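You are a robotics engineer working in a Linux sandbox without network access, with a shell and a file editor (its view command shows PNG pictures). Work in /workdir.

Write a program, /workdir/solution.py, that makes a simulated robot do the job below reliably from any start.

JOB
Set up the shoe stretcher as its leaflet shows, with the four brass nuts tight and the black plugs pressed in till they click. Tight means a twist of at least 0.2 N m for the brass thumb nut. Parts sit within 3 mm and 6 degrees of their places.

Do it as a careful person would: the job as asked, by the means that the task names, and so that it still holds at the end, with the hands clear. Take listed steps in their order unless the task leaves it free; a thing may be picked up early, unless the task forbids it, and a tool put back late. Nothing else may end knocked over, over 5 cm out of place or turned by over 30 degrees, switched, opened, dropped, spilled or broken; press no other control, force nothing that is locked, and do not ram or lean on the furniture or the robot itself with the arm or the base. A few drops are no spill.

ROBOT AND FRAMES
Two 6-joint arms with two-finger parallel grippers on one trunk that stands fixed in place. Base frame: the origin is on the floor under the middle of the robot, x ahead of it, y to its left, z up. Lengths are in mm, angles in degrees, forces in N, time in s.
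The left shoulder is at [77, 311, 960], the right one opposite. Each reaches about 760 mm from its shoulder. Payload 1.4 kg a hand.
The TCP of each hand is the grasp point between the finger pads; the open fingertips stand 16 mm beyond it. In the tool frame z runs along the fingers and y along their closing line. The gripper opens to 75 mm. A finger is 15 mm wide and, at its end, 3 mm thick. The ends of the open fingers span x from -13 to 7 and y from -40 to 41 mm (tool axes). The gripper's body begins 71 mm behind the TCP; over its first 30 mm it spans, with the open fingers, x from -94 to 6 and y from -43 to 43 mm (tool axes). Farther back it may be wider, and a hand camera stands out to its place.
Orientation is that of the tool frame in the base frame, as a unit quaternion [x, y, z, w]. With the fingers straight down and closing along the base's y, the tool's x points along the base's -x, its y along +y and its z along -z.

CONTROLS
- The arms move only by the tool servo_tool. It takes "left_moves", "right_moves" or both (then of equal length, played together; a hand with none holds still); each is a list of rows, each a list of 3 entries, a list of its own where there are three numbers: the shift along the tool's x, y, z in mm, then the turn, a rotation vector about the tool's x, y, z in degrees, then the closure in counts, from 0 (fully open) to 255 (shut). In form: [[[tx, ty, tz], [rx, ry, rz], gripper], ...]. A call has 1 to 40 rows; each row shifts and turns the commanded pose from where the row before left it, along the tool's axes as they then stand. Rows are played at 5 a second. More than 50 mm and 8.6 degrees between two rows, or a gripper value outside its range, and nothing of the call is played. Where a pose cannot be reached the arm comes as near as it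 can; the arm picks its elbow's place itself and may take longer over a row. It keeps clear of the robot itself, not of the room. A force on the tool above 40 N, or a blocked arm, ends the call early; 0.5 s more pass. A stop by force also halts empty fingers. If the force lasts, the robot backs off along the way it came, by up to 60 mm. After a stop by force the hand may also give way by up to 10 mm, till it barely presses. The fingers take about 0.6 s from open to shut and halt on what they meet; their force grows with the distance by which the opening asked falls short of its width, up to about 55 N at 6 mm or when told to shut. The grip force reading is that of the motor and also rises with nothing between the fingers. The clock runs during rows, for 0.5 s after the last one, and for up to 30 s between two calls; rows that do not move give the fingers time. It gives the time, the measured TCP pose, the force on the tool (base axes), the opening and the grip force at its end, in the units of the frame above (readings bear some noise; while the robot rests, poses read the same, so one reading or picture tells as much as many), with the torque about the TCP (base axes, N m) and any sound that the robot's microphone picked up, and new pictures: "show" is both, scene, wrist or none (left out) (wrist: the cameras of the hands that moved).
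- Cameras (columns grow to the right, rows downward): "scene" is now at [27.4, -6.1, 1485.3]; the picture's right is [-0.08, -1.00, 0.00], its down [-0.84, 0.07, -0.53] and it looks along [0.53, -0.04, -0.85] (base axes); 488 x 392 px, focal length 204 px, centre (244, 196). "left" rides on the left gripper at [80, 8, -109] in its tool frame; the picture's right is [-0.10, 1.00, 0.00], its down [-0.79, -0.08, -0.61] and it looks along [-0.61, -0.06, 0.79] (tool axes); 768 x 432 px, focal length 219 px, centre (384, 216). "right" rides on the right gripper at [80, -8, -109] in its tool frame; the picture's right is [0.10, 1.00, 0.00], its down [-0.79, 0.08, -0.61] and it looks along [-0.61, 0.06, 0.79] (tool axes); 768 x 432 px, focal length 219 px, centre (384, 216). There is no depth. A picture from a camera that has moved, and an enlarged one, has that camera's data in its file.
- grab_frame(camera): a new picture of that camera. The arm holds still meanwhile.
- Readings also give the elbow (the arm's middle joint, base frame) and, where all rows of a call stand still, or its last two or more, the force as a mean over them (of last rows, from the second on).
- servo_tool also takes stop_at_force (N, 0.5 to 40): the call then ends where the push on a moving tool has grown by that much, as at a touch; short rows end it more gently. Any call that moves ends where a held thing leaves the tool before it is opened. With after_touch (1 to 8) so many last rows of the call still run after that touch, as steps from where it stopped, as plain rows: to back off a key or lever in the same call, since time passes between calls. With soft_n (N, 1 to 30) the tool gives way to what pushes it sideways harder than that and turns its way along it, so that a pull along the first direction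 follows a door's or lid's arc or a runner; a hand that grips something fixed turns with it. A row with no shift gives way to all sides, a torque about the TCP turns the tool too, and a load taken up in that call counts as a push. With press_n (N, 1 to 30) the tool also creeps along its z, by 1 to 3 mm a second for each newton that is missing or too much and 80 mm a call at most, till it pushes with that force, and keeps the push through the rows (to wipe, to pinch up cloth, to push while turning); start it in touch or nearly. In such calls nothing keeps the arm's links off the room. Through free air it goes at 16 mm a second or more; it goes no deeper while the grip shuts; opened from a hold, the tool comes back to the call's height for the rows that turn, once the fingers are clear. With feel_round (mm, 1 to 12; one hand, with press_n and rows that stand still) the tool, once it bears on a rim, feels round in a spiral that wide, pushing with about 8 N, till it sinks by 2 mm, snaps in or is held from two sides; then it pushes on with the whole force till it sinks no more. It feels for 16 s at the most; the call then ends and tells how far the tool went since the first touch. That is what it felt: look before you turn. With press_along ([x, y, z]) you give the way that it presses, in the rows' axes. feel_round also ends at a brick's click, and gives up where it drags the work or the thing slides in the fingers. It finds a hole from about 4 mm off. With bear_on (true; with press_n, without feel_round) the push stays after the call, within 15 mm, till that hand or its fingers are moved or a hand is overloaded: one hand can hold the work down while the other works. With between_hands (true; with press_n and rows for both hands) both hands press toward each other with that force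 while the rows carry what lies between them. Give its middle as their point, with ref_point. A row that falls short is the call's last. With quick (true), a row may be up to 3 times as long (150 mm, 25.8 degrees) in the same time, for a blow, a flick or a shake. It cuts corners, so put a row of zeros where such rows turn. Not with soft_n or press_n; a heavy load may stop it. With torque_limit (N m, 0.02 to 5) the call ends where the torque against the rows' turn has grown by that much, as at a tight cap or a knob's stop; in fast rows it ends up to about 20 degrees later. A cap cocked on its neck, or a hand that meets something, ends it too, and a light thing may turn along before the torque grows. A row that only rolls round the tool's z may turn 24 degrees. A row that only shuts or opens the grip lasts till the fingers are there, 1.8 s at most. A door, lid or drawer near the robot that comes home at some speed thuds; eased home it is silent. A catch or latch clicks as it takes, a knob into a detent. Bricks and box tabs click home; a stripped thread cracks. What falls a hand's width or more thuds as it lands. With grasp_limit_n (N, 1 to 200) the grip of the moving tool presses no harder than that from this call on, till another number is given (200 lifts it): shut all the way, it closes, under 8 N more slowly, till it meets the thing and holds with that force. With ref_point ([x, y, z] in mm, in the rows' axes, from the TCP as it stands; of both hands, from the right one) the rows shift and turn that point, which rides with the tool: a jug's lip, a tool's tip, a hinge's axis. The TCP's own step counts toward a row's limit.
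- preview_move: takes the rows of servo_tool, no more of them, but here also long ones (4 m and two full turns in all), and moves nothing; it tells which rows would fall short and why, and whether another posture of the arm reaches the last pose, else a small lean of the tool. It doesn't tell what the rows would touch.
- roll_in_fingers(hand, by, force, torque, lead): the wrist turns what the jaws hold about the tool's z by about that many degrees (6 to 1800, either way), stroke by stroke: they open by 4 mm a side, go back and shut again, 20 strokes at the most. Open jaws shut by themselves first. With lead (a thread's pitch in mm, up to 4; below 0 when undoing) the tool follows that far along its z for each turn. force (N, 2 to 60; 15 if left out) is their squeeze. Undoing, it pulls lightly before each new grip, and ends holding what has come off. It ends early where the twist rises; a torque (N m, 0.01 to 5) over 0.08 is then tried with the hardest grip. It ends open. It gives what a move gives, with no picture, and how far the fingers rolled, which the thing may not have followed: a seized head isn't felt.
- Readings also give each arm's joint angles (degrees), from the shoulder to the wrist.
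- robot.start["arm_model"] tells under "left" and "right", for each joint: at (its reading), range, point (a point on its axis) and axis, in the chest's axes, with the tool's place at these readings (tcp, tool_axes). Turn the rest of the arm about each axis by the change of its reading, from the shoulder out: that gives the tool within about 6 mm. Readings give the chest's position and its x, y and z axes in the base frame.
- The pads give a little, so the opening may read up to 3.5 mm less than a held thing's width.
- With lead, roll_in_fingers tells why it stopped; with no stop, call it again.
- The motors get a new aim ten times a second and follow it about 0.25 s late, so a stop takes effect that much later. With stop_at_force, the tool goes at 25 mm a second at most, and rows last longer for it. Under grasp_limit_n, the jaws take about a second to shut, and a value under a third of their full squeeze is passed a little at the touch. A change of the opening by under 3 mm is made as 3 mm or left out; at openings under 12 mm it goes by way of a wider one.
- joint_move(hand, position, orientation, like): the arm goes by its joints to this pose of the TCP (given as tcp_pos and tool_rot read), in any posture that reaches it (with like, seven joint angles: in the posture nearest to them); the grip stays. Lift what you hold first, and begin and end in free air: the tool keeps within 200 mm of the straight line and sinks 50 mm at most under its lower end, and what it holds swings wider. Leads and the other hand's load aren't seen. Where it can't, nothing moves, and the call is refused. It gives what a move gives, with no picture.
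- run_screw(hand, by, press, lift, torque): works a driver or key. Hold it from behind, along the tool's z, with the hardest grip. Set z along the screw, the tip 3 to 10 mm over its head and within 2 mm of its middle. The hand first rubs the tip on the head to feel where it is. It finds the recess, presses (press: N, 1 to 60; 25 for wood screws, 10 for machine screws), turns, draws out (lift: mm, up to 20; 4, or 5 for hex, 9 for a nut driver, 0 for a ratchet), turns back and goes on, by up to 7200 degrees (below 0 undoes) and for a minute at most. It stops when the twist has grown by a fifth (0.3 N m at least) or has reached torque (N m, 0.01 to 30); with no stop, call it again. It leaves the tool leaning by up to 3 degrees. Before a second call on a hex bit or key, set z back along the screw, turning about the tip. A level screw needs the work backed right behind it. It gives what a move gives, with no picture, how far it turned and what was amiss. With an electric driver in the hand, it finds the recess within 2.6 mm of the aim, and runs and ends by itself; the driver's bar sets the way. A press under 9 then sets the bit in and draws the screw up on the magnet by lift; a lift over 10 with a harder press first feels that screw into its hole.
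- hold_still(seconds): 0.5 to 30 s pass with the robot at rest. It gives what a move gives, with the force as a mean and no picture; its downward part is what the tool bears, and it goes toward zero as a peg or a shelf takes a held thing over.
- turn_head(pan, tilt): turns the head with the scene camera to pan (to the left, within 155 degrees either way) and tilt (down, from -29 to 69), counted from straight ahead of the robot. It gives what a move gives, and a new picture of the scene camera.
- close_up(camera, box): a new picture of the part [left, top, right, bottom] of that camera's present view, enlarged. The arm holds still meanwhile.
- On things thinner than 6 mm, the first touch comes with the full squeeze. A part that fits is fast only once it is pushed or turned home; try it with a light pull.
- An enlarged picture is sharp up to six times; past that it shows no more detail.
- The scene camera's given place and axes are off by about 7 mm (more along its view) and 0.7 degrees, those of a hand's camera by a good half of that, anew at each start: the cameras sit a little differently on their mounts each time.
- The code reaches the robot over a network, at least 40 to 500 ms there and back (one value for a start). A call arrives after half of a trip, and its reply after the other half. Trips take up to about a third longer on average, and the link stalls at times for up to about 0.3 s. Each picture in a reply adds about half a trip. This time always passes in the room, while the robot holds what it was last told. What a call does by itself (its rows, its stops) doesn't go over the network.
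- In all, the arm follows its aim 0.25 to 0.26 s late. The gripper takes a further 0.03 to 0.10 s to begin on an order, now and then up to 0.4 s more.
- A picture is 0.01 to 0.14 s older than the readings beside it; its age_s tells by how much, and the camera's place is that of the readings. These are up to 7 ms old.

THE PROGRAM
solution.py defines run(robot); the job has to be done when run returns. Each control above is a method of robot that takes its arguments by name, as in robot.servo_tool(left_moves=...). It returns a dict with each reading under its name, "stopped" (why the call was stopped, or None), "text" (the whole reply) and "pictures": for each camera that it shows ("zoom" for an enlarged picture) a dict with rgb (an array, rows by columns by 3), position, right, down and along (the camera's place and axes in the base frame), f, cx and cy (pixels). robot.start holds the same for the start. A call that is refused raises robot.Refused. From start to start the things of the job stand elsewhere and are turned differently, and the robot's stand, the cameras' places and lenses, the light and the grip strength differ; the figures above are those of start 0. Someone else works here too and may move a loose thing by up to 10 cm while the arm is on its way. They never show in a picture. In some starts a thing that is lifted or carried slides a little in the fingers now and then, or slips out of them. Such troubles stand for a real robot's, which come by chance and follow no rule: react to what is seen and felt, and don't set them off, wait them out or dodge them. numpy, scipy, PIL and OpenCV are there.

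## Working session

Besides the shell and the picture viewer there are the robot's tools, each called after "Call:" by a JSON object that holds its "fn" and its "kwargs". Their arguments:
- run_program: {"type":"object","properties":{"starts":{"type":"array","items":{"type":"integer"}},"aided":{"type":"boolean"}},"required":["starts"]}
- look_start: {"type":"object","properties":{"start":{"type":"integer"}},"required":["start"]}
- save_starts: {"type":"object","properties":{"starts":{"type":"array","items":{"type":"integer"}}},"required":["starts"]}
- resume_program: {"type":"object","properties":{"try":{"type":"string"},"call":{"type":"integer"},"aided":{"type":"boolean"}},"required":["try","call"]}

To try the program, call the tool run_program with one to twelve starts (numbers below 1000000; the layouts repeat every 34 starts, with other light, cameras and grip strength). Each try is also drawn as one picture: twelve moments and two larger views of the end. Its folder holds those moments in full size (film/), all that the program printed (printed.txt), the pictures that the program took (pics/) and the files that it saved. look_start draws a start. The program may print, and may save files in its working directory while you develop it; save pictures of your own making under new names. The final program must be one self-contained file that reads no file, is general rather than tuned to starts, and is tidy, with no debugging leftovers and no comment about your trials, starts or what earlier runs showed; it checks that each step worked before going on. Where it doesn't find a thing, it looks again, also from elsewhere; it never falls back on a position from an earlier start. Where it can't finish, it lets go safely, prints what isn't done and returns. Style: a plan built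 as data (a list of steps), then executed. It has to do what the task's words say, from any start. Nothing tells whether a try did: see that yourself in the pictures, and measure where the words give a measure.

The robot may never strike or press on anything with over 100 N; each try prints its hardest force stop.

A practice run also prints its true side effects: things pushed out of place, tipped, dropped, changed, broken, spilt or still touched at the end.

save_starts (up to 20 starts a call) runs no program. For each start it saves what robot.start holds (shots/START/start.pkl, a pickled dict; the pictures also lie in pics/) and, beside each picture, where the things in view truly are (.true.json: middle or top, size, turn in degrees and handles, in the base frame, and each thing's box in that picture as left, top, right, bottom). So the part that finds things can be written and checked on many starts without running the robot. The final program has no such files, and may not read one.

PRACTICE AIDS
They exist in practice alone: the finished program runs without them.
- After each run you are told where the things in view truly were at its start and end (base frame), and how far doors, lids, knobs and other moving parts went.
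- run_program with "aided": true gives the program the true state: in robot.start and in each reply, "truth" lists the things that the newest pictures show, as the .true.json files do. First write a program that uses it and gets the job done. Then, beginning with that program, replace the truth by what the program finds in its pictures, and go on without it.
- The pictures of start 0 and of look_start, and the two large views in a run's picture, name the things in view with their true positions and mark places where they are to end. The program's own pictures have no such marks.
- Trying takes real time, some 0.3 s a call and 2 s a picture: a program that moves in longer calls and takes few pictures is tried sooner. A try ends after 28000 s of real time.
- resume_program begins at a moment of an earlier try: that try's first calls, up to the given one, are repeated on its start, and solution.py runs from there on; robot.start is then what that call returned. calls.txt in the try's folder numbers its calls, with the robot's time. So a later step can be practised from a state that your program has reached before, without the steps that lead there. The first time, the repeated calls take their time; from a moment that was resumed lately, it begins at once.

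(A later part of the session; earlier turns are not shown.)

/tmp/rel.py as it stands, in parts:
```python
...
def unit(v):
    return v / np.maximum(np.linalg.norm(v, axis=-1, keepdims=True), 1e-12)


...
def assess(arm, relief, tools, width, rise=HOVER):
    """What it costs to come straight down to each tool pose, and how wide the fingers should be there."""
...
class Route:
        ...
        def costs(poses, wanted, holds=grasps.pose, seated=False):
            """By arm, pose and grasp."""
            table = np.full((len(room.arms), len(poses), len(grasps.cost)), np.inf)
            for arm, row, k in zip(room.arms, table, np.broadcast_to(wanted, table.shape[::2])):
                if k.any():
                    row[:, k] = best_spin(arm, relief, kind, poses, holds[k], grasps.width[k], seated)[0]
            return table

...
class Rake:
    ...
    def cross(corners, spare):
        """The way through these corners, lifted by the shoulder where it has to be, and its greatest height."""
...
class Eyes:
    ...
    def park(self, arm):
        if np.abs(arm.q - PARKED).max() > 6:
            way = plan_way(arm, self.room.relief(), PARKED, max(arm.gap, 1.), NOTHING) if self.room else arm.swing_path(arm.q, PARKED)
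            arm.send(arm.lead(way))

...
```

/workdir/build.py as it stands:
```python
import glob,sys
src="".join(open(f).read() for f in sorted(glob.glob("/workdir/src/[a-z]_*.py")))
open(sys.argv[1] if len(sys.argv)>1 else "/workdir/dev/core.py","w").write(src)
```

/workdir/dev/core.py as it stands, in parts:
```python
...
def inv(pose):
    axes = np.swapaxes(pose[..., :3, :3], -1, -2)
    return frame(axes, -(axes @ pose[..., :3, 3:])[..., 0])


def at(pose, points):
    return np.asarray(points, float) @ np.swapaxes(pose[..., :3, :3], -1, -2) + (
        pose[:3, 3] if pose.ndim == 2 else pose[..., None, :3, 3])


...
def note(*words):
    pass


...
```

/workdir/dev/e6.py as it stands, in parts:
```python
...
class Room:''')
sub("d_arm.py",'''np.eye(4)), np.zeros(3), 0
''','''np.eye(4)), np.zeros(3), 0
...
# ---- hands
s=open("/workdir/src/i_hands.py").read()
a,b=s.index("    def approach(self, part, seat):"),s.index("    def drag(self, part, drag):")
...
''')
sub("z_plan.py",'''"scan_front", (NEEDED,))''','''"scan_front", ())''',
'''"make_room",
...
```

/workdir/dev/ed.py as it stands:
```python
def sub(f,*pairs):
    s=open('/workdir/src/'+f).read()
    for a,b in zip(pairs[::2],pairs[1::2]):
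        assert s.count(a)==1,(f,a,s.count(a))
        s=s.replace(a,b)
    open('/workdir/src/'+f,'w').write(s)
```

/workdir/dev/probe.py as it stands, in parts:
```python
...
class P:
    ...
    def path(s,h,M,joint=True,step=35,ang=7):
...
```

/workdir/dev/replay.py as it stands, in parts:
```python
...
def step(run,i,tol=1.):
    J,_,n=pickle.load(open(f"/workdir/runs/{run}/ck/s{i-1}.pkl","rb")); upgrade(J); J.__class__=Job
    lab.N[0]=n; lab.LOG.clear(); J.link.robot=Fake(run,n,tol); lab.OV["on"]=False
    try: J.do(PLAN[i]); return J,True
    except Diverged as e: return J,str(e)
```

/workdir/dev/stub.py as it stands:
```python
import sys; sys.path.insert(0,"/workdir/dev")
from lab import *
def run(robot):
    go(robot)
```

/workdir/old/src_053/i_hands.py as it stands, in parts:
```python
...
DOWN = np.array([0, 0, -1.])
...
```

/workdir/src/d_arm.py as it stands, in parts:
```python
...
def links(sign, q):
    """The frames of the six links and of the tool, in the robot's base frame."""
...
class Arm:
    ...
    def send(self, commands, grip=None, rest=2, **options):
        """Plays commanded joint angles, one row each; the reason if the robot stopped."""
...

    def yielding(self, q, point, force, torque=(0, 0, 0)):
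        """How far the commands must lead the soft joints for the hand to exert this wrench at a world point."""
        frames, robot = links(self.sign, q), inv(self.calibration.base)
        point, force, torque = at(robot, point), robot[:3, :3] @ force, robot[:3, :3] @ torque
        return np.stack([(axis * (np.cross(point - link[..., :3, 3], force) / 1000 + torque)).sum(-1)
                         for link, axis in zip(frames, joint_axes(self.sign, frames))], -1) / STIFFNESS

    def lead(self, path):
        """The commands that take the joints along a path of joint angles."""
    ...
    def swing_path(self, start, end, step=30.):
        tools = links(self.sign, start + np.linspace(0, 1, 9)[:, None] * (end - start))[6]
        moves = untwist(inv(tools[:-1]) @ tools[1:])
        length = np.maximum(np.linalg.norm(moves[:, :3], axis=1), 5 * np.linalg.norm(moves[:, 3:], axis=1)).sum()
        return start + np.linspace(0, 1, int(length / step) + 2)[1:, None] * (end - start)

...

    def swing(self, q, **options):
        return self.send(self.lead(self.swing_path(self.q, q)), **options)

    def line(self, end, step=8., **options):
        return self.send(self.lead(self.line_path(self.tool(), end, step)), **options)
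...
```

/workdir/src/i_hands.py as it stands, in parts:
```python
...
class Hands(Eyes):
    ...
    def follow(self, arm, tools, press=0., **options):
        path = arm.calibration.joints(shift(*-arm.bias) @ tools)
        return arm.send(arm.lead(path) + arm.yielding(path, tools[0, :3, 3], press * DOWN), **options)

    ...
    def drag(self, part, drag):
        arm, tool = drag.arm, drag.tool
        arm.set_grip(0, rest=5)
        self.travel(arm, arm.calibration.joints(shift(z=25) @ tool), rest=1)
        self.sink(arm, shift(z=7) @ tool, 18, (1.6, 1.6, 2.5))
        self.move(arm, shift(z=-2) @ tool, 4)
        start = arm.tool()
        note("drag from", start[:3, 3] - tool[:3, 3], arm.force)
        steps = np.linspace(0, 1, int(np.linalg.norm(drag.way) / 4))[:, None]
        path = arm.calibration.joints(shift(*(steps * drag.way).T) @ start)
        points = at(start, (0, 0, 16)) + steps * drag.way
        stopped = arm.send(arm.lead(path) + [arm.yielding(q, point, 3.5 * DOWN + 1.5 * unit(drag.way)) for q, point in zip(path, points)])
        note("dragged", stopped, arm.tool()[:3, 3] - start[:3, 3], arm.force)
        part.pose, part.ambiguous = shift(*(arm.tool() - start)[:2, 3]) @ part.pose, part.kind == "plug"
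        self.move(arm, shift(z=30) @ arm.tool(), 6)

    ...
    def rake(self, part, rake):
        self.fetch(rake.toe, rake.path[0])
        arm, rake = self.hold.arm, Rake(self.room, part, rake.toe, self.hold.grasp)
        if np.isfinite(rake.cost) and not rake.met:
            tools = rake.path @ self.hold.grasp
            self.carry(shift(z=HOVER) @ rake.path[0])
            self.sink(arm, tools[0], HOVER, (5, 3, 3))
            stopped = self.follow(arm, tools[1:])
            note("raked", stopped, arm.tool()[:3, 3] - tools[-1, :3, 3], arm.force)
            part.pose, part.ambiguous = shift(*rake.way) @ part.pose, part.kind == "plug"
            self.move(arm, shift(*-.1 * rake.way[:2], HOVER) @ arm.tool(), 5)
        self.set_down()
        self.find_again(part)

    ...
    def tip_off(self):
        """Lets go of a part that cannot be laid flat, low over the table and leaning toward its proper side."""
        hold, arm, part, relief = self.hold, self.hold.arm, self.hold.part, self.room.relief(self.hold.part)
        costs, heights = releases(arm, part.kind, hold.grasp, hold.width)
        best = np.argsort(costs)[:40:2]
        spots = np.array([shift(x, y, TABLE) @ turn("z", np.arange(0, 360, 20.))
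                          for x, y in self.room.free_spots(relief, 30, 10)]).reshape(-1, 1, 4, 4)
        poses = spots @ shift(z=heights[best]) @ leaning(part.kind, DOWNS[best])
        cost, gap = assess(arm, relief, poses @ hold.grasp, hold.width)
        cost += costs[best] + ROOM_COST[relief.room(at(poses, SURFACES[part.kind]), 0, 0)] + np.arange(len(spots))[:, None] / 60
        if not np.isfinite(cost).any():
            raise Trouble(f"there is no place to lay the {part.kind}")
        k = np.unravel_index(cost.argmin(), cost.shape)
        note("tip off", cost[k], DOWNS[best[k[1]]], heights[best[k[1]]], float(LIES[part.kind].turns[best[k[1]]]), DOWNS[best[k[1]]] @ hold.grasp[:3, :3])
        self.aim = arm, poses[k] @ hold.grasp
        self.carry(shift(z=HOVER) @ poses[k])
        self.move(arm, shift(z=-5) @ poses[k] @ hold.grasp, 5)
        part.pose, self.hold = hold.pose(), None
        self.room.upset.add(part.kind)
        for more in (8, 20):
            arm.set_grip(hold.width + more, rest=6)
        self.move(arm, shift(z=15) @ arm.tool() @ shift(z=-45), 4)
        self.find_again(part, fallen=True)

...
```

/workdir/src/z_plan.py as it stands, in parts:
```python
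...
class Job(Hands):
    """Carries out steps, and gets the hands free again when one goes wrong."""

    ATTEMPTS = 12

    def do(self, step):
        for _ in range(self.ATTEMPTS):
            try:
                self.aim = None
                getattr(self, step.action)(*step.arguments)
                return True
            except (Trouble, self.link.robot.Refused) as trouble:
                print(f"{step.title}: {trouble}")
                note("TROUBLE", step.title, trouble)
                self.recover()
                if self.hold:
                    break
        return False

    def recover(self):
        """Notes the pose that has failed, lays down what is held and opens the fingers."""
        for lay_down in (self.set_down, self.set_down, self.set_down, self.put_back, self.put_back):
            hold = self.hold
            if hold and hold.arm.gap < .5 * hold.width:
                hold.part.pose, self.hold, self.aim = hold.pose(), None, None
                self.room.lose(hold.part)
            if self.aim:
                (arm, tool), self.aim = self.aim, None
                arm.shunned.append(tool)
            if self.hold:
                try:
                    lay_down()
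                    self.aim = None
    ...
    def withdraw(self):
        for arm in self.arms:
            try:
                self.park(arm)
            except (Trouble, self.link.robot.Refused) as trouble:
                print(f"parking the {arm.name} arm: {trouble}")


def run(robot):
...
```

```bash
cd /workdir && cat > /tmp/e2.py <<'E'
import sys; sys.path.insert(0,"/workdir/dev")
from ed import sub
sub("z_plan.py",
'''    ATTEMPTS = 12

    def do(self, step):
        for _ in range(self.ATTEMPTS):
            try:
                self.aim = None
                getattr(self, step.action)(*step.arguments)
                return True
            except (Trouble, self.link.robot.Refused) as trouble:
                print(f"{step.title}: {trouble}")
                note("TROUBLE", step.title, trouble)
                self.recover()
                if self.hold:
                    break
        return False
''','''    ATTEMPTS = 12

    def attempt(self, title, action, *arguments):
        """Tells whether an action went through, and prints why if it did not."""
        try:
            action(*arguments)
            return True
        except (Trouble, self.link.robot.Refused, ValueError, LookupError, cv2.error) as trouble:
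            print(f"{title}: {trouble}")
            note("TROUBLE", title, trouble, *[__import__("traceback").format_exc()] * (not isinstance(trouble, Trouble)))
            return False

    def do(self, step):
        for _ in range(self.ATTEMPTS):
            self.aim = None
            if self.attempt(step.title, getattr(self, step.action), *step.arguments):
                return True
            self.recover()
            if self.hold:
                break
        return False
''',
'''            if self.hold:
                try:
                    lay_down()
                    self.aim = None
                except (Trouble, self.link.robot.Refused) as trouble:
                    print(f"laying down the {hold.part.kind}: {trouble}")
''','''            if self.hold and self.attempt(f"lay down the {hold.part.kind}", lay_down):
                self.aim = None
''',
'''            try:
                self.park(arm)
            except (Trouble, self.link.robot.Refused) as trouble:
                print(f"parking the {arm.name} arm: {trouble}")
''','''            self.attempt(f"park the {arm.name} arm", self.park, arm)
''')
sub("i_hands.py",
'''        stopped = arm.send(arm.lead(path) + [arm.yielding(q, point, 3.5 * DOWN + 1.5 * unit(drag.way)) for q, point in zip(path, points)])
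        note("dragged", stopped, arm''','''        force = 3.5 * DOWN + 1.5 * unit(drag.way)
        arm.send(arm.lead(path) + [arm.yielding(q, point, force) for q, point in zip(path, points)])
        note("dragged", arm''',
'''            stopped = self.follow(arm, tools[1:])
            note("raked", stopped, arm''','''            self.follow(arm, tools[1:])
            note("raked", arm''',
'''        cost, gap = assess(arm, relief, poses @ hold.grasp, hold.width)
        cost += costs[best]''','''        cost = assess(arm, relief, poses @ hold.grasp, hold.width)[0]
        cost += costs[best]''')
sub("d_arm.py",
'''    def swing(self, q, **options):
        return self.send(self.lead(self.swing_path(self.q, q)), **options)

''','',
'''    def yielding(self, q, point, force, torque=(0, 0, 0)):
        """How far the commands must lead the soft joints for the hand to exert this wrench at a world point."""
        frames, robot = links(self.sign, q), inv(self.calibration.base)
        point, force, torque = at(robot, point), robot[:3, :3] @ force, robot[:3, :3] @ torque
        return np.stack([(axis * (np.cross(point - link[..., :3, 3], force) / 1000 + torque)).sum(-1)
''','''    def yielding(self, q, point, force):
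        """How far the commands must lead the soft joints for the hand to exert this force at a world point."""
        frames, robot = links(self.sign, q), inv(self.calibration.base)
        point, force = at(robot, point), robot[:3, :3] @ force
        return np.stack([(axis * np.cross(point - link[..., :3, 3], force) / 1000).sum(-1)
''')
E
grep -n "\.swing(\|yielding(" src/*.py | cut -c1-170; python3 /tmp/e2.py && python3 build.py && cp dev/stub.py solution.py && python3 -c "
import sys; sys.path.insert(0,'dev'); import lab; print('ok')"; awk '/TROUBLE press/{print FILENAME, $0}' runs/071_start56/notes.txt; grep -n -B12 -A25 "TROUBLE press" runs/071_start56/notes.txt | cut -c1-170
```

```text
src/d_arm.py:241:    def yielding(self, q, point, force, torque=(0, 0, 0)):
src/i_hands.py:42:        return arm.send(arm.lead(path) + arm.yielding(path, tools[0, :3, 3], press * DOWN), **options)
src/i_hands.py:143:        stopped = arm.send(arm.lead(path) + [arm.yielding(q, point, 3.5 * DOWN + 1.5 * unit(drag.way)) for q, point in zip(path, points)])
src/i_hands.py:299:        return arm.send([arm.q + arm.yielding(arm.q, point, force * way) for force in forces], rest=rest)
src/i_hands.py:308:        leads = [arm.yielding(q, place, force + (3 + strength) * DOWN) for q, force in zip(path, sideways)]
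src/i_hands.py:391:                    choices.append((cost + 3 * np.linalg.norm(arm.yielding(q, point, DOWN)[3:]), arm, tool))
ok
```

Call:
{"fn": "run_program", "kwargs": {"starts": [60,61,62,63,64,65,66,67,68,69,70,71]}}

```text
start 60: the program ran to its end; ended at 2295 s after 886 calls; force stops 0; side effects: none; picture: runs/073_start60/film.png
truly, at the start (base frame, mm): left outer toe half middle [430.0, 200.0, 753.0], turned -94.0 degrees; left inner toe half middle [516.0, 119.0, 753.0], turned -85.0 degrees; spreader wedge middle [476.0, 297.0, 753.0], turned -48.0 degrees; instep block middle [632.0, 239.0, 750.0], turned -119.0 degrees; heel riser middle [364.0, 110.0, 746.0], turned -110.0 degrees; heel block middle [292.0, 202.0, 757.0], turned 89.0 degrees; right outer toe half middle [444.0, -321.0, 753.0], turned -88.0 degrees; right inner toe half middle [450.0, -228.0, 753.0], turned -67.0 degrees; spreader wedge middle [250.0, -448.0, 753.0], turned 122.0 degrees; instep block middle [542.0, -425.0, 750.0], turned -170.0 degrees; heel riser middle [300.0, -265.0, 746.0], turned 149.0 degrees; heel block middle [435.0, -417.0, 757.0], turned 21.0 degrees; pressure plug middle [238.0, 362.0, 749.0], turned 176.0 degrees; pressure plug middle [282.0, 69.0, 749.0], turned -126.0 degrees; brass thumb nut middle [327.0, 341.0, 747.0], turned 142.0 degrees; brass thumb nut middle [274.0, 129.0, 747.0], turned 143.0 degrees
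truly, at the end (base frame, mm): left outer toe half middle [478.0, 21.0, 771.0], turned -90.0 degrees; left inner toe half middle [480.0, -28.0, 771.0], turned -90.0 degrees; spreader wedge middle [425.0, -3.0, 771.0], turned -90.0 degrees; instep block middle [430.0, -4.0, 794.0], turned -89.0 degrees; heel riser middle [325.0, -4.0, 764.0], turned -90.0 degrees; heel block middle [325.0, -4.0, 787.0], turned -90.0 degrees; right outer toe half middle [478.0, -161.0, 771.0], turned -90.0 degrees; right inner toe half middle [481.0, -112.0, 771.0], turned -90.0 degrees; spreader wedge middle [426.0, -136.0, 771.0], turned -90.0 degrees; instep block middle [430.0, -136.0, 794.0], turned -90.0 degrees; heel riser middle [325.0, -136.0, 764.0], turned -91.0 degrees; heel block middle [326.0, -136.0, 787.0], turned -91.0 degrees; pressure plug middle [487.0, -30.0, 786.0], turned 41.0 degrees; pressure plug middle [481.0, 25.0, 786.0], turned 144.0 degrees; brass thumb nut middle [316.0, -136.0, 811.0], turned -35.0 degrees; brass thumb nut middle [416.0, -4.0, 811.0], turned -87.0 degrees
DONE

start 61: the program ran to its end; ended at 2664 s after 954 calls; force stops 0; side effects: none; picture: runs/073_start61/film.png
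truly, at the start (base frame, mm): left outer toe half middle [538.0, 310.0, 753.0], turned -89.0 degrees; left inner toe half middle [520.0, 185.0, 753.0], turned -108.0 degrees; spreader wedge middle [492.0, 395.0, 753.0], turned -70.0 degrees; instep block middle [710.0, 408.0, 750.0], turned 113.0 degrees; heel riser middle [313.0, 190.0, 746.0], turned -57.0 degrees; heel block middle [366.0, 313.0, 757.0], turned -93.0 degrees; right outer toe half middle [492.0, -258.0, 753.0], turned -65.0 degrees; right inner toe half middle [514.0, -127.0, 753.0], turned -90.0 degrees; spreader wedge middle [238.0, -220.0, 753.0], turned -50.0 degrees; instep block middle [680.0, -210.0, 750.0], turned -92.0 degrees; heel riser middle [372.0, -133.0, 746.0], turned -98.0 degrees; heel block middle [361.0, -238.0, 757.0], turned -95.0 degrees; pressure plug middle [435.0, 423.0, 749.0], turned -141.0 degrees; pressure plug middle [257.0, 399.0, 749.0], turned 147.0 degrees; brass thumb nut middle [276.0, 304.0, 747.0], turned -5.0 degrees; brass thumb nut middle [217.0, 274.0, 747.0], turned 128.0 degrees
truly, at the end (base frame, mm): left outer toe half middle [478.0, 120.0, 771.0], turned -90.0 degrees; left inner toe half middle [481.0, 73.0, 771.0], turned -90.0 degrees; spreader wedge middle [426.0, 97.0, 771.0], turned -90.0 degrees; instep block middle [430.0, -36.0, 794.0], turned -92.0 degrees; heel riser middle [326.0, 97.0, 764.0], turned -90.0 degrees; heel block middle [327.0, 96.0, 787.0], turned -89.0 degrees; right outer toe half middle [478.0, -61.0, 771.0], turned -90.0 degrees; right inner toe half middle [480.0, -13.0, 771.0], turned -90.0 degrees; spreader wedge middle [425.0, -36.0, 771.0], turned -90.0 degrees; instep block middle [430.0, 96.0, 794.0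], turned -91.0 degrees; heel riser middle [326.0, -35.0, 764.0], turned -90.0 degrees; heel block middle [325.0, -36.0, 787.0], turned -91.0 degrees; pressure plug middle [481.0, 124.0, 786.0], turned 138.0 degrees; brass thumb nut middle [416.0, 96.0, 811.0], turned 33.0 degrees; brass thumb nut middle [316.0, -36.0, 811.0], turned -2.0 degrees; pressure plug middle [488.0, -11.0, 786.0], turned -90.0 degrees
DONE

start 62: the program ran to its end; ended at 2683 s after 1059 calls; force stops 0; side effects: none; picture: runs/073_start62/film.png
truly, at the start (base frame, mm): left outer toe half middle [544.0, 194.0, 753.0], turned -90.0 degrees; left inner toe half middle [567.0, 119.0, 753.0], turned -102.0 degrees; spreader wedge middle [573.0, 252.0, 753.0], turned -108.0 degrees; instep block middle [630.0, 334.0, 750.0], turned 77.0 degrees; heel riser middle [280.0, -35.0, 746.0], turned 2.0 degrees; heel block middle [364.0, 113.0, 757.0], turned 72.0 degrees; right outer toe half middle [549.0, -356.0, 753.0], turned -83.0 degrees; right inner toe half middle [538.0, -233.0, 753.0], turned -100.0 degrees; spreader wedge middle [685.0, -451.0, 753.0], turned -90.0 degrees; instep block middle [585.0, -452.0, 750.0], turned -38.0 degrees; heel riser middle [394.0, -233.0, 746.0], turned -94.0 degrees; heel block middle [369.0, -344.0, 757.0], turned -30.0 degrees; pressure plug middle [493.0, 259.0, 749.0], turned -175.0 degrees; pressure plug middle [333.0, 353.0, 749.0], turned -82.0 degrees; brass thumb nut middle [271.0, 87.0, 747.0], turned 49.0 degrees; brass thumb nut middle [442.0, 124.0, 747.0], turned 68.0 degrees
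truly, at the end (base frame, mm): left outer toe half middle [527.0, 21.0, 771.0], turned -90.0 degrees; left inner toe half middle [531.0, -28.0, 771.0], turned -90.0 degrees; spreader wedge middle [475.0, -4.0, 771.0], turned -90.0 degrees; instep block middle [480.0, -137.0, 794.0], turned -90.0 degrees; heel riser middle [376.0, -3.0, 764.0], turned -90.0 degrees; heel block middle [376.0, -136.0, 787.0], turned -91.0 degrees; right outer toe half middle [528.0, -160.0, 771.0], turned -90.0 degrees; right inner toe half middle [531.0, -112.0, 771.0], turned -90.0 degrees; spreader wedge middle [476.0, -136.0, 771.0], turned -90.0 degrees; instep block middle [479.0, -4.0, 794.0], turned -91.0 degrees; heel riser middle [376.0, -135.0, 764.0], turned -90.0 degrees; heel block middle [376.0, -4.0, 787.0], turned -91.0 degrees; pressure plug middle [538.0, -30.0, 786.0], turned 115.0 degrees; pressure plug middle [530.0, 25.0, 786.0], turned 102.0 degrees; brass thumb nut middle [466.0, -4.0, 811.0], turned 7.0 degrees; brass thumb nut middle [366.0, -136.0, 811.0], turned 51.0 degrees
fit the spreader wedge (right stretcher): stopped in row 7 (right hand): the held thing left the tool; the commanded pose is now the measured one
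fit the spreader wedge (right stretcher): the wedge was missed
slip a nut over the instep post (left stretcher): stopped in row 7 (left hand): the held thing left the tool; the commanded pose is now the measured one
slip a nut over the instep post (left stretcher): stopped in row 7 (left hand): the held thing left the tool; the commanded pose is now the measured one
DONE

start 63: the program ran to its end; ended at 2595 s after 942 calls; force stops 0; side effects: none; picture: runs/073_start63/film.png
truly, at the start (base frame, mm): left outer toe half middle [518.0, 284.0, 753.0], turned -79.0 degrees; left inner toe half middle [550.0, 199.0, 753.0], turned -90.0 degrees; spreader wedge middle [471.0, 369.0, 753.0], turned -122.0 degrees; instep block middle [736.0, 368.0, 750.0], turned -115.0 degrees; heel riser middle [393.0, 199.0, 746.0], turned 91.0 degrees; heel block middle [304.0, 495.0, 757.0], turned 158.0 degrees; right outer toe half middle [537.0, -214.0, 753.0], turned -94.0 degrees; right inner toe half middle [546.0, -135.0, 753.0], turned -81.0 degrees; spreader wedge middle [300.0, -339.0, 753.0], turned -151.0 degrees; instep block middle [639.0, -355.0, 750.0], turned -27.0 degrees; heel riser middle [354.0, -131.0, 746.0], turned -97.0 degrees; heel block middle [400.0, -236.0, 757.0], turned -92.0 degrees; pressure plug middle [315.0, 299.0, 749.0], turned -146.0 degrees; pressure plug middle [295.0, 121.0, 749.0], turned -151.0 degrees; brass thumb nut middle [290.0, 42.0, 747.0], turned -23.0 degrees; brass thumb nut middle [570.0, 411.0, 747.0], turned -11.0 degrees
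truly, at the end (base frame, mm): left outer toe half middle [527.0, 122.0, 771.0], turned -90.0 degrees; left inner toe half middle [530.0, 73.0, 771.0], turned -90.0 degrees; spreader wedge middle [476.0, 97.0, 771.0], turned -90.0 degrees; instep block middle [479.0, -36.0, 794.0], turned -90.0 degrees; heel riser middle [375.0, 96.0, 764.0], turned -90.0 degrees; heel block middle [377.0, -35.0, 787.0], turned -90.0 degrees; right outer toe half middle [527.0, -60.0, 771.0], turned -90.0 degrees; right inner toe half middle [531.0, -13.0, 771.0], turned -90.0 degrees; spreader wedge middle [475.0, -36.0, 771.0], turned -90.0 degrees; instep block middle [480.0, 96.0, 794.0], turned -91.0 degrees; heel riser middle [376.0, -35.0, 764.0], turned -91.0 degrees; heel block middle [376.0, 97.0, 787.0], turned -90.0 degrees; pressure plug middle [538.0, 70.0, 786.0], turned 115.0 degrees; pressure plug middle [529.0, 126.0, 786.0], turned 167.0 degrees; brass thumb nut middle [466.0, 96.0, 811.0], turned 178.0 degrees; brass thumb nut middle [366.0, 96.0, 811.0], turned -90.0 degrees
DONE

start 64: the program ran to its end; ended at 2514 s after 911 calls; force stops 0; side effects: none; picture: runs/073_start64/film.png
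truly, at the start (base frame, mm): left outer toe half middle [515.0, 339.0, 753.0], turned -94.0 degrees; left inner toe half middle [537.0, 251.0, 753.0], turned -104.0 degrees; spreader wedge middle [426.0, 441.0, 753.0], turned 137.0 degrees; instep block middle [536.0, 486.0, 750.0], turned 152.0 degrees; heel riser middle [350.0, 250.0, 746.0], turned -74.0 degrees; heel block middle [360.0, 367.0, 757.0], turned -97.0 degrees; right outer toe half middle [481.0, -178.0, 753.0], turned -90.0 degrees; right inner toe half middle [532.0, -113.0, 753.0], turned -87.0 degrees; spreader wedge middle [663.0, -213.0, 753.0], turned 69.0 degrees; instep block middle [537.0, -287.0, 750.0], turned 65.0 degrees; heel riser middle [350.0, -83.0, 746.0], turned -162.0 degrees; heel block middle [302.0, -199.0, 757.0], turned -102.0 degrees; pressure plug middle [264.0, 425.0, 749.0], turned 157.0 degrees; pressure plug middle [258.0, 191.0, 749.0], turned 134.0 degrees; brass thumb nut middle [277.0, 255.0, 747.0], turned 11.0 degrees; brass thumb nut middle [236.0, 520.0, 747.0], turned 164.0 degrees
truly, at the end (base frame, mm): left outer toe half middle [478.0, 171.0, 771.0], turned -90.0 degrees; left inner toe half middle [481.0, 122.0, 771.0], turned -90.0 degrees; spreader wedge middle [425.0, 146.0, 771.0], turned -90.0 degrees; instep block middle [431.0, 146.0, 794.0], turned -91.0 degrees; heel riser middle [326.0, 14.0, 764.0], turned -90.0 degrees; heel block middle [327.0, 146.0, 787.0], turned -91.0 degrees; right outer toe half middle [477.0, -11.0, 771.0], turned -90.0 degrees; right inner toe half middle [481.0, 37.0, 771.0], turned -90.0 degrees; spreader wedge middle [425.0, 14.0, 771.0], turned -90.0 degrees; instep block middle [431.0, 14.0, 794.0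], turned -93.0 degrees; heel riser middle [325.0, 146.0, 764.0], turned -91.0 degrees; heel block middle [327.0, 15.0, 787.0], turned -90.0 degrees; pressure plug middle [480.0, -15.0, 786.0], turned -117.0 degrees; brass thumb nut middle [416.0, 146.0, 811.0], turned -129.0 degrees; brass thumb nut middle [316.0, 146.0, 811.0], turned 113.0 degrees; pressure plug middle [489.0, 40.0, 786.0], turned -131.0 degrees
DONE

start 65: the program ran to its end; ended at 2419 s after 895 calls; force stops 0; side effects: none; picture: runs/073_start65/film.png
truly, at the start (base frame, mm): left outer toe half middle [435.0, 194.0, 753.0], turned -92.0 degrees; left inner toe half middle [434.0, 113.0, 753.0], turned -85.0 degrees; spreader wedge middle [465.0, 285.0, 753.0], turned 66.0 degrees; instep block middle [666.0, 319.0, 750.0], turned -88.0 degrees; heel riser middle [242.0, -60.0, 746.0], turned 172.0 degrees; heel block middle [301.0, 118.0, 757.0], turned -164.0 degrees; right outer toe half middle [516.0, -343.0, 753.0], turned -92.0 degrees; right inner toe half middle [572.0, -245.0, 753.0], turned -97.0 degrees; spreader wedge middle [429.0, -420.0, 753.0], turned -85.0 degrees; instep block middle [669.0, -367.0, 750.0], turned 30.0 degrees; heel riser middle [322.0, -259.0, 746.0], turned 0.0 degrees; heel block middle [328.0, -353.0, 757.0], turned -95.0 degrees; pressure plug middle [347.0, 336.0, 749.0], turned -115.0 degrees; pressure plug middle [414.0, 318.0, 749.0], turned 95.0 degrees; brass thumb nut middle [251.0, 26.0, 747.0], turned -128.0 degrees; brass thumb nut middle [227.0, 101.0, 747.0], turned 164.0 degrees
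truly, at the end (base frame, mm): left outer toe half middle [477.0, 20.0, 771.0], turned -90.0 degrees; left inner toe half middle [481.0, -28.0, 771.0], turned -90.0 degrees; spreader wedge middle [426.0, -5.0, 771.0], turned -90.0 degrees; instep block middle [431.0, -4.0, 794.0], turned -89.0 degrees; heel riser middle [325.0, -136.0, 764.0], turned -89.0 degrees; heel block middle [326.0, -4.0, 787.0], turned -91.0 degrees; right outer toe half middle [477.0, -161.0, 771.0], turned -90.0 degrees; right inner toe half middle [481.0, -113.0, 771.0], turned -90.0 degrees; spreader wedge middle [426.0, -136.0, 771.0], turned -90.0 degrees; instep block middle [430.0, -136.0, 794.0], turned -92.0 degrees; heel riser middle [326.0, -5.0, 764.0], turned -90.0 degrees; heel block middle [325.0, -135.0, 787.0], turned -90.0 degrees; pressure plug middle [480.0, -165.0, 786.0], turned 168.0 degrees; pressure plug middle [480.0, 25.0, 786.0], turned 123.0 degrees; brass thumb nut middle [316.0, -136.0, 811.0], turned 96.0 degrees; brass thumb nut middle [416.0, -136.0, 811.0], turned 48.0 degrees
DONE

start 66: the program ran to its end; ended at 2384 s after 926 calls; force stops 0; side effects: none; picture: runs/073_start66/film.png
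truly, at the start (base frame, mm): left outer toe half middle [488.0, 274.0, 753.0], turned -76.0 degrees; left inner toe half middle [498.0, 168.0, 753.0], turned -90.0 degrees; spreader wedge middle [639.0, 242.0, 753.0], turned -179.0 degrees; instep block middle [591.0, 391.0, 750.0], turned 79.0 degrees; heel riser middle [235.0, 80.0, 746.0], turned -169.0 degrees; heel block middle [287.0, 217.0, 757.0], turned -6.0 degrees; right outer toe half middle [503.0, -262.0, 753.0], turned -87.0 degrees; right inner toe half middle [445.0, -183.0, 753.0], turned -82.0 degrees; spreader wedge middle [462.0, -352.0, 753.0], turned 55.0 degrees; instep block middle [656.0, -403.0, 750.0], turned 174.0 degrees; heel riser middle [293.0, -183.0, 746.0], turned 156.0 degrees; heel block middle [350.0, -296.0, 757.0], turned -90.0 degrees; pressure plug middle [240.0, 407.0, 749.0], turned 81.0 degrees; pressure plug middle [455.0, 116.0, 749.0], turned 136.0 degrees; brass thumb nut middle [363.0, 152.0, 747.0], turned 50.0 degrees; brass thumb nut middle [244.0, 309.0, 747.0], turned 13.0 degrees
truly, at the end (base frame, mm): left outer toe half middle [478.0, 71.0, 771.0], turned -90.0 degrees; left inner toe half middle [480.0, 23.0, 771.0], turned -90.0 degrees; instep block middle [430.0, 46.0, 794.0], turned -93.0 degrees; heel riser middle [327.0, -86.0, 764.0], turned -90.0 degrees; heel block middle [325.0, 46.0, 787.0], turned -91.0 degrees; right outer toe half middle [478.0, -111.0, 771.0], turned -90.0 degrees; right inner toe half middle [480.0, -63.0, 771.0], turned -90.0 degrees; instep block middle [430.0, -86.0, 794.0], turned -90.0 degrees; heel riser middle [327.0, 46.0, 764.0], turned -90.0 degrees; heel block middle [326.0, -86.0, 787.0], turned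 -90.0 degrees; pressure plug middle [481.0, -115.0, 786.0], turned 137.0 degrees; brass thumb nut middle [416.0, 46.0, 811.0], turned 166.0 degrees; brass thumb nut middle [316.0, 46.0, 811.0], turned -94.0 degrees; pressure plug middle [487.0, -60.0, 786.0], turned -94.0 degrees; brass thumb nut middle [416.0, -86.0, 811.0], turned 178.0 degrees; brass thumb nut middle [316.0, -86.0, 811.0], turned -121.0 degrees
DONE

start 67: the program ran to its end; ended at 2359 s after 872 calls; force stops 0; side effects: none; picture: runs/073_start67/film.png
truly, at the start (base frame, mm): left outer toe half middle [494.0, 144.0, 753.0], turned -90.0 degrees; left inner toe half middle [493.0, 62.0, 753.0], turned -75.0 degrees; spreader wedge middle [416.0, 250.0, 753.0], turned 0.0 degrees; instep block middle [511.0, 237.0, 750.0], turned -24.0 degrees; heel riser middle [353.0, 71.0, 746.0], turned -5.0 degrees; heel block middle [302.0, 165.0, 757.0], turned -82.0 degrees; right outer toe half middle [417.0, -395.0, 753.0], turned -82.0 degrees; right inner toe half middle [461.0, -287.0, 753.0], turned -74.0 degrees; spreader wedge middle [265.0, -333.0, 753.0], turned 179.0 degrees; instep block middle [574.0, -484.0, 750.0], turned -100.0 degrees; heel riser middle [243.0, -186.0, 746.0], turned -4.0 degrees; heel block middle [638.0, -377.0, 757.0], turned 121.0 degrees; pressure plug middle [370.0, 152.0, 749.0], turned -108.0 degrees; pressure plug middle [286.0, 77.0, 749.0], turned 0.0 degrees; brass thumb nut middle [255.0, 276.0, 747.0], turned -172.0 degrees; brass thumb nut middle [589.0, 210.0, 747.0], turned -176.0 degrees
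truly, at the end (base frame, mm): left outer toe half middle [477.0, -29.0, 771.0], turned -90.0 degrees; left inner toe half middle [481.0, -78.0, 771.0], turned -90.0 degrees; spreader wedge middle [426.0, -54.0, 771.0], turned -90.0 degrees; instep block middle [430.0, -54.0, 794.0], turned -90.0 degrees; heel riser middle [326.0, -54.0, 764.0], turned -90.0 degrees; heel block middle [326.0, -54.0, 787.0], turned -90.0 degrees; right outer toe half middle [477.0, -211.0, 771.0], turned -90.0 degrees; right inner toe half middle [480.0, -162.0, 771.0], turned -90.0 degrees; spreader wedge middle [425.0, -186.0, 771.0], turned -90.0 degrees; instep block middle [430.0, -186.0, 794.0], turned -91.0 degrees; heel riser middle [326.0, -186.0, 764.0], turned -90.0 degrees; heel block middle [327.0, -186.0, 787.0], turned -91.0 degrees; pressure plug middle [480.0, -215.0, 786.0], turned 162.0 degrees; pressure plug middle [488.0, -80.0, 786.0], turned 105.0 degrees; brass thumb nut middle [316.0, -54.0, 811.0], turned -161.0 degrees; brass thumb nut middle [316.0, -186.0, 811.0], turned 148.0 degrees
DONE

start 68: the program ran to its end; ended at 2521 s after 921 calls; force stops 0; side effects: none; picture: runs/073_start68/film.png
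truly, at the start (base frame, mm): left outer toe half middle [616.0, 263.0, 753.0], turned -90.0 degrees; left inner toe half middle [627.0, 164.0, 753.0], turned -91.0 degrees; spreader wedge middle [702.0, 346.0, 753.0], turned 163.0 degrees; instep block middle [586.0, 365.0, 750.0], turned -16.0 degrees; heel riser middle [484.0, 220.0, 746.0], turned -94.0 degrees; heel block middle [347.0, 375.0, 757.0], turned 3.0 degrees; right outer toe half middle [690.0, -279.0, 753.0], turned -88.0 degrees; right inner toe half middle [621.0, -177.0, 753.0], turned -96.0 degrees; spreader wedge middle [481.0, -284.0, 753.0], turned 18.0 degrees; instep block middle [553.0, -285.0, 750.0], turned 8.0 degrees; heel riser middle [387.0, -185.0, 746.0], turned 106.0 degrees; heel block middle [401.0, -303.0, 757.0], turned -90.0 degrees; pressure plug middle [331.0, 269.0, 749.0], turned 94.0 degrees; pressure plug middle [514.0, 396.0, 749.0], turned 61.0 degrees; brass thumb nut middle [460.0, 119.0, 747.0], turned 109.0 degrees; brass thumb nut middle [342.0, 6.0, 747.0], turned 72.0 degrees
truly, at the end (base frame, mm): left outer toe half middle [578.0, 70.0, 771.0], turned -90.0 degrees; left inner toe half middle [581.0, 22.0, 771.0], turned -90.0 degrees; spreader wedge middle [526.0, -86.0, 771.0], turned -90.0 degrees; instep block middle [530.0, 46.0, 794.0], turned -90.0 degrees; heel riser middle [427.0, 45.0, 764.0], turned -90.0 degrees; heel block middle [426.0, 46.0, 787.0], turned -90.0 degrees; right outer toe half middle [577.0, -110.0, 771.0], turned -90.0 degrees; right inner toe half middle [580.0, -62.0, 771.0], turned -90.0 degrees; spreader wedge middle [525.0, 45.0, 771.0], turned -90.0 degrees; instep block middle [530.0, -86.0, 794.0], turned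 -91.0 degrees; heel riser middle [426.0, -86.0, 764.0], turned -91.0 degrees; heel block middle [426.0, -87.0, 787.0], turned -90.0 degrees; pressure plug middle [581.0, 74.0, 786.0], turned 139.0 degrees; pressure plug middle [580.0, -114.0, 786.0], turned 145.0 degrees; brass thumb nut middle [416.0, -86.0, 811.0], turned 130.0 degrees; brass thumb nut middle [516.0, 46.0, 811.0], turned 14.0 degrees
DONE

start 69: the program ran to its end; ended at 3592 s after 1481 calls; force stops 0; side effects: plug inner right on the floor; picture: runs/073_start69/film.png
truly, at the start (base frame, mm): left outer toe half middle [597.0, 266.0, 753.0], turned -98.0 degrees; left inner toe half middle [592.0, 188.0, 753.0], turned -83.0 degrees; spreader wedge middle [473.0, 276.0, 753.0], turned 43.0 degrees; instep block middle [355.0, 452.0, 750.0], turned -5.0 degrees; heel riser middle [335.0, -16.0, 746.0], turned 180.0 degrees; heel block middle [357.0, 216.0, 757.0], turned -16.0 degrees; right outer toe half middle [515.0, -236.0, 753.0], turned -83.0 degrees; right inner toe half middle [601.0, -128.0, 753.0], turned -100.0 degrees; spreader wedge middle [761.0, -217.0, 753.0], turned 83.0 degrees; instep block middle [733.0, -294.0, 750.0], turned 24.0 degrees; heel riser middle [454.0, -134.0, 746.0], turned -161.0 degrees; heel block middle [572.0, -361.0, 757.0], turned -3.0 degrees; pressure plug middle [342.0, 149.0, 749.0], turned 177.0 degrees; pressure plug middle [687.0, 360.0, 749.0], turned 82.0 degrees; brass thumb nut middle [387.0, 304.0, 747.0], turned -24.0 degrees; brass thumb nut middle [469.0, 169.0, 747.0], turned 61.0 degrees
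truly, at the end (base frame, mm): left outer toe half middle [578.0, 121.0, 771.0], turned -90.0 degrees; left inner toe half middle [581.0, 72.0, 771.0], turned -90.0 degrees; spreader wedge middle [526.0, 96.0, 771.0], turned -90.0 degrees; instep block middle [355.0, 452.0, 750.0], turned -5.0 degrees; heel riser middle [427.0, -36.0, 764.0], turned -90.0 degrees; heel block middle [357.0, 216.0, 757.0], turned -16.0 degrees; right outer toe half middle [578.0, -60.0, 771.0], turned -90.0 degrees; right inner toe half middle [581.0, -12.0, 771.0], turned -90.0 degrees; spreader wedge middle [526.0, -36.0, 771.0], turned -90.0 degrees; instep block middle [441.0, 228.0, 750.0], turned 30.0 degrees; heel riser middle [425.0, 97.0, 764.0], turned -90.0 degrees; heel block middle [355.0, -139.0, 757.0], turned 90.0 degrees; pressure plug middle [588.0, 70.0, 786.0], turned 50.0 degrees; pressure plug middle [581.0, 125.0, 786.0], turned 126.0 degrees; brass thumb nut middle [387.0, 304.0, 747.0], turned -24.0 degrees; brass thumb nut middle [469.0, 169.0, 747.0], turned 61.0 degrees
rake in what lies out of reach: the heel block was missed
rake in what lies out of reach: the heel block was missed
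rake in what lies out of reach: the heel block was missed
rake in what lies out of reach: the right outer toe was missed
rake in what lies out of reach: the plug is not seen where it was
fit the spreader wedge (right stretcher): the wedge is not seen where it was
fit the spreader wedge (right stretcher): the wedge was missed
fit the spreader wedge (right stretcher): the wedge is not seen where it was
stand a plug in the outer toe half (right stretcher): the plug is not seen where it was
stand a plug in the outer toe half (right stretcher): the plug is not seen where it was
stand a plug in the outer toe half (right stretcher): the plug is not seen where it was
stand a plug in the outer toe half (right stretcher): the plug is not seen where it was
stand a plug in the outer toe half (right stretcher): the plug is not seen where it was
stand a plug in the outer toe half (right stretcher): the plug is not seen where it was
stand a plug in the outer toe half (right stretcher): the plug is not seen where it was
stand a plug in the outer toe half (right stretcher): the plug is not seen where it was
stand a plug in the outer toe half (right stretcher): the plug is not seen where it was
stand a plug in the outer toe half (right stretcher): the plug is not seen where it was
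stand a plug in the outer toe half (right stretcher): the plug is not seen where it was
stand a plug in the outer toe half (right stretcher): the plug is not seen where it was
FAILED 19 stand a plug in the outer toe half (right stretcher)

start 70: the program ran to its end; ended at 2530 s after 906 calls; force stops 0; side effects: none; picture: runs/073_start70/film.png
truly, at the start (base frame, mm): left outer toe half middle [535.0, 232.0, 753.0], turned -89.0 degrees; left inner toe half middle [582.0, 159.0, 753.0], turned -97.0 degrees; spreader wedge middle [302.0, 270.0, 753.0], turned -174.0 degrees; instep block middle [533.0, 378.0, 750.0], turned 14.0 degrees; heel riser middle [308.0, 161.0, 746.0], turned -106.0 degrees; heel block middle [244.0, 420.0, 757.0], turned 8.0 degrees; right outer toe half middle [524.0, -296.0, 753.0], turned -73.0 degrees; right inner toe half middle [494.0, -177.0, 753.0], turned -82.0 degrees; spreader wedge middle [297.0, -423.0, 753.0], turned 78.0 degrees; instep block middle [581.0, -391.0, 750.0], turned 91.0 degrees; heel riser middle [315.0, -189.0, 746.0], turned 83.0 degrees; heel block middle [322.0, -299.0, 757.0], turned 15.0 degrees; pressure plug middle [675.0, 273.0, 749.0], turned 25.0 degrees; pressure plug middle [479.0, 301.0, 749.0], turned 37.0 degrees; brass thumb nut middle [254.0, -31.0, 747.0], turned 27.0 degrees; brass thumb nut middle [463.0, 361.0, 747.0], turned 55.0 degrees
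truly, at the end (base frame, mm): left outer toe half middle [477.0, 71.0, 771.0], turned -90.0 degrees; left inner toe half middle [480.0, 22.0, 771.0], turned -90.0 degrees; spreader wedge middle [425.0, -87.0, 771.0], turned -91.0 degrees; instep block middle [431.0, 46.0, 794.0], turned -92.0 degrees; heel riser middle [325.0, 46.0, 764.0], turned -91.0 degrees; heel block middle [327.0, -86.0, 787.0], turned -91.0 degrees; right outer toe half middle [477.0, -110.0, 771.0], turned -90.0 degrees; right inner toe half middle [481.0, -62.0, 771.0], turned -90.0 degrees; spreader wedge middle [426.0, 46.0, 771.0], turned -90.0 degrees; instep block middle [430.0, -86.0, 794.0], turned -90.0 degrees; heel riser middle [326.0, -86.0, 764.0], turned -91.0 degrees; heel block middle [327.0, 46.0, 787.0], turned -91.0 degrees; pressure plug middle [480.0, -114.0, 786.0], turned 160.0 degrees; pressure plug middle [487.0, 20.0, 786.0], turned 119.0 degrees; brass thumb nut middle [316.0, -86.0, 811.0], turned -134.0 degrees; brass thumb nut middle [416.0, 46.0, 811.0], turned -57.0 degrees
DONE

start 71: the program ran to its end; ended at 2400 s after 929 calls; force stops 0; side effects: none; picture: runs/073_start71/film.png
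truly, at the start (base frame, mm): left outer toe half middle [462.0, 230.0, 753.0], turned -97.0 degrees; left inner toe half middle [440.0, 148.0, 753.0], turned -88.0 degrees; spreader wedge middle [201.0, 284.0, 753.0], turned -59.0 degrees; instep block middle [393.0, 369.0, 750.0], turned -4.0 degrees; heel riser middle [201.0, 176.0, 746.0], turned -146.0 degrees; heel block middle [310.0, 243.0, 757.0], turned 59.0 degrees; right outer toe half middle [443.0, -274.0, 753.0], turned -92.0 degrees; right inner toe half middle [448.0, -208.0, 753.0], turned -90.0 degrees; spreader wedge middle [194.0, -368.0, 753.0], turned -72.0 degrees; instep block middle [403.0, -389.0, 750.0], turned -74.0 degrees; heel riser middle [267.0, -192.0, 746.0], turned 31.0 degrees; heel block middle [245.0, -292.0, 757.0], turned -92.0 degrees; pressure plug middle [279.0, 400.0, 749.0], turned 119.0 degrees; pressure plug middle [591.0, 429.0, 749.0], turned 96.0 degrees; brass thumb nut middle [199.0, -69.0, 747.0], turned 143.0 degrees; brass thumb nut middle [499.0, 298.0, 747.0], turned -44.0 degrees
truly, at the end (base frame, mm): left outer toe half middle [428.0, 71.0, 771.0], turned -90.0 degrees; left inner toe half middle [431.0, 23.0, 771.0], turned -90.0 degrees; spreader wedge middle [375.0, 46.0, 771.0], turned -90.0 degrees; instep block middle [380.0, 46.0, 794.0], turned -90.0 degrees; heel riser middle [275.0, -87.0, 764.0], turned -90.0 degrees; heel block middle [277.0, -87.0, 787.0], turned -90.0 degrees; right outer toe half middle [427.0, -111.0, 771.0], turned -90.0 degrees; right inner toe half middle [431.0, -63.0, 771.0], turned -90.0 degrees; spreader wedge middle [375.0, -86.0, 771.0], turned -90.0 degrees; instep block middle [381.0, -86.0, 794.0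], turned -90.0 degrees; heel riser middle [275.0, 45.0, 764.0], turned -90.0 degrees; heel block middle [277.0, 46.0, 787.0], turned -91.0 degrees; pressure plug middle [429.0, -115.0, 786.0], turned 146.0 degrees; brass thumb nut middle [366.0, -86.0, 811.0], turned 171.0 degrees; brass thumb nut middle [366.0, 46.0, 811.0], turned 40.0 degrees; brass thumb nut middle [266.0, -86.0, 811.0], turned -116.0 degrees
fit the outer toe half (right stretcher): the right outer toe was missed
DONE
```

```bash
cd /workdir; sed -n '/STEP 2 /,/STEP 4 /p' runs/073_start69/notes.txt | cut -c1-150 | grep -v "rival" | head -170
```

```text
51 STEP 2 calibrate the right hand True clock 105 cpu 1
51 CHECKPOINT s2
51 STEP 3 look for hidden parts True clock 105 cpu 0
51 CHECKPOINT s3
53 loose wedge 0.98 1.00 5.45 0.00 [-3.5  0.   0.9]
53 route heel block right 4.10 None False
56 loose heel block 1.00 1.00 6.14 0.00 [ 1.3 -3.7 -0.6]
56 route heel block right 4.10 None False
58 sink [ 2.3  0.9 -0.9] [0. 0. 0.]
59 sink [0.7 0.6 1.7] [-0.4  1.3 -0.5]
60 gripped 0.00 60.09
62 TROUBLE rake in what lies out of reach the heel block was missed
64 loose wedge 0.94 1.00 5.83 0.00 [ 3.4 -2.7 -0.6]
64 route heel block right 4.10 None False
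67 loose heel block 0.02 0.00 0.15 0.00 [ 3.1  0.8 13.4]
69 loose heel block 0.02 0.00 0.15 0.00 [3.3 0.8 4.2]
70 round [(2.0, 0, array([39.5,  1.8,  0. ]))]
71 loose heel block 1.00 1.00 6.32 0.00 [-0.1 -0.   0.1]
71 route heel block right 7.94 None False
74 loose heel block 1.00 1.00 6.22 0.00 [-0.   1.8 -0.1]
74 route heel block right 7.94 None False
77 sink [ 2.4 -0.8 -0.9] [0. 0. 0.]
78 sink [ 2.2 -0.5  0.7] [-0.4 -1.3 -0.5]
79 gripped 0.00 62.19
81 TROUBLE rake in what lies out of reach the heel block was missed
83 loose wedge 0.92 1.00 5.56 0.00 [ 0.   1.4 -0.2]
83 route heel block right 7.94 None False
86 loose heel block 0.09 0.00 0.54 0.00 [ 4.4 -3.8  6.7]
88 loose heel block 0.11 0.00 0.68 0.00 [ 5.  -2.6  9.7]
89 round [(1.99, 0, array([32.4, -1.2,  0. ]))]
90 loose heel block 1.00 1.00 6.29 0.00 [-0.  0.  0.]
90 route heel block right 8.75 None False
93 loose heel block 0.99 1.00 6.15 0.00 [-0.2 -2.3 -0.2]
93 route heel block right 8.76 None False
95 sink [ 1.3  0.6 -1.5] [0. 0. 0.]
96 sink [ 1.  -2.4  2.6] [-0.3  0.8 -0.9]
98 sink [-0.7  1.4 -1. ] [0.6 1.1 0.1]
99    ! servo_tool stopped in row 4 (right hand): the held thing left the tool; the commanded pose is now the measured one
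101 gripped 0.00 62.19
103 TROUBLE rake in what lies out of reach the heel block was missed
105 loose wedge 0.85 1.00 5.49 0.00 [-0.  -1.4  0.1]
105 route heel block right 8.77 None False
108 loose heel block 0.10 0.00 0.59 0.00 [ 9.4 -0.9  8.9]
110 loose heel block 0.18 0.00 1.09 0.00 [20.1  0.1  2.4]
111 round [(1.99, 0, array([30.9, -1.6,  0. ]))]
112 loose heel block 0.98 1.00 5.88 0.00 [-0.3 -0.2  0.3]
112 route heel block right 13.78 None False
115 loose heel block 1.00 1.00 4.36 0.00 [-0.5  0.2  0.2]
115 route heel block right 13.78 None False
119 sink [-0.6 -1.2  0.8] [0. 0. 0.]
121 sink [ 0.8 -0.4  1.2] [-0.4 -0.6  0.5]
122 sink [-0.2 -0.5  0.1] [-0.1 -0.8  0.9]
123 gripped 71.20 72.10
124 set down 3.31 3.51 [-164. -172.  180.]
126 laid [ 2.1  1.1  1.9 -0.3 -0.1  0.1] [-1.1 -1.9  6.3]
129 route instep block right 17.98 [-45.   0.   0.] None
132 loose instep block 0.92 1.00 6.04 0.00 [ 0.9 -4.4 -0.4]
132 route instep block right 18.23 [-45.   0.   0.] None
135 sink [ 2.  -2.4  0.3] [0. 0. 0.]
137 sink [ 0.4 -1.6  3.9] [1.  1.4 0.2]
139 sink [-0.8 -0.6  3. ] [1.5 1.7 1.6]
141 sink [-1.   1.1 -3. ] [1.8 1.6 2.5]
142 drag from [-1.4 -1.4 -2.8] [-7.6  0.3  4.5]
143 dragged [-44.6  -0.4  -0. ] [ 9.  -0.7 -0.6]
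144 route instep block right 8.85 None False
147 loose instep block 0.98 1.00 4.33 0.00 [2.8 0.6 0.8]
147 route instep block right 8.85 None False
149 sink [-0.8  2.5 -2.2] [0. 0. 0.]
150 sink [ 0.   2.1 -1.7] [-1.   1.  -1.2]
151 gripped 62.40 64.40
152 set down 2.91 4.15 [-84. 194. 120.]
154 laid [ 1.9  1.8  2.5  0.  -0.1  0. ] [-2.9 -3.4  3.5]
157 route right outer toe right 18.84 None True
160 loose right outer toe 1.00 1.00 2.42 0.00 [ 3.4 -1.   0.8]
160 route right outer toe right 18.84 None True
162 sink [-0.2  1.7 -2.2] [0. 0. 0.]
163 sink [-0.4  1.2 -0.8] [-0.3  0.9 -1.2]
164 gripped 26.40 40.25
166 held right outer toe 0.01 0.01 [-0.2 -0.3  0.   0.6 -0.5 -0.1]
166 held right outer toe 0.44 0.44 [-3.  -0.7 -1.3  1.8  1.8  0.2]
166 held right outer toe 0.82 0.82 [  1.1  -0.  -11.7   2.5  -1.2   1.6]
166 fit cost 3.35
169 sink [1.3 0.1 2.6] [0. 0. 0.]
170 raked [ 5.5 -9.7 -0.9] [-8.1 -0.2  1.9]
171 set down 1.43 1.43 [ 148. -344.  -40.]
173 laid [ 1.6 -1.2  1.   0.3 -0.1 -0.2] [-4.3 -1.4  4.4]
178 loose wedge 0.19 0.10 1.07 0.00 [ 4.4 -6.7 -1.3]
179 round [(1.79, 0, array([  9.3, -20. ,   0. ]))]
180 loose wedge 0.99 1.00 6.19 0.00 [ 2.9 -0.3  1.4]
182 loose plug 0.76 0.76 3.91 0.00 [-4.1 -0.6 -0.4]
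183 round [(1.61, 0, array([-3.7, -1.8,  0. ]))]
184 loose plug 0.72 0.72 3.71 0.00 [  -4.3   -0.7 -184.2]
184 route right outer toe right 18.62 None True
187 loose right outer toe 0.88 0.79 2.15 0.00 [ 6.9 -7.  -0.3]
187 route right outer toe right 18.62 None True
189 sink [-2.7  2.1 -0.3] [0. 0. 0.]
190 sink [-0.2  1.5  1.7] [-0.4  1.9 -0.1]
191    + {'heard': 'thud, thud'}
191 gripped 0.00 40.25
193 TROUBLE rake in what lies out of reach the right outer toe was missed
195 loose plug 0.02 0.02 0.09 0.00 [1.2 0.6 0. ]
196 round []
196 TROUBLE rake in what lies out of reach the plug is not seen where it was
211 newcomers [ 260.1 -404.9] lost [ 257.2 -407.7]
212 travel missed [-10.   10.1  -4.4  -0.9  -1.2   0.6]
239 STEP 4 rake in what lies out of reach True clock 527 cpu 36
```

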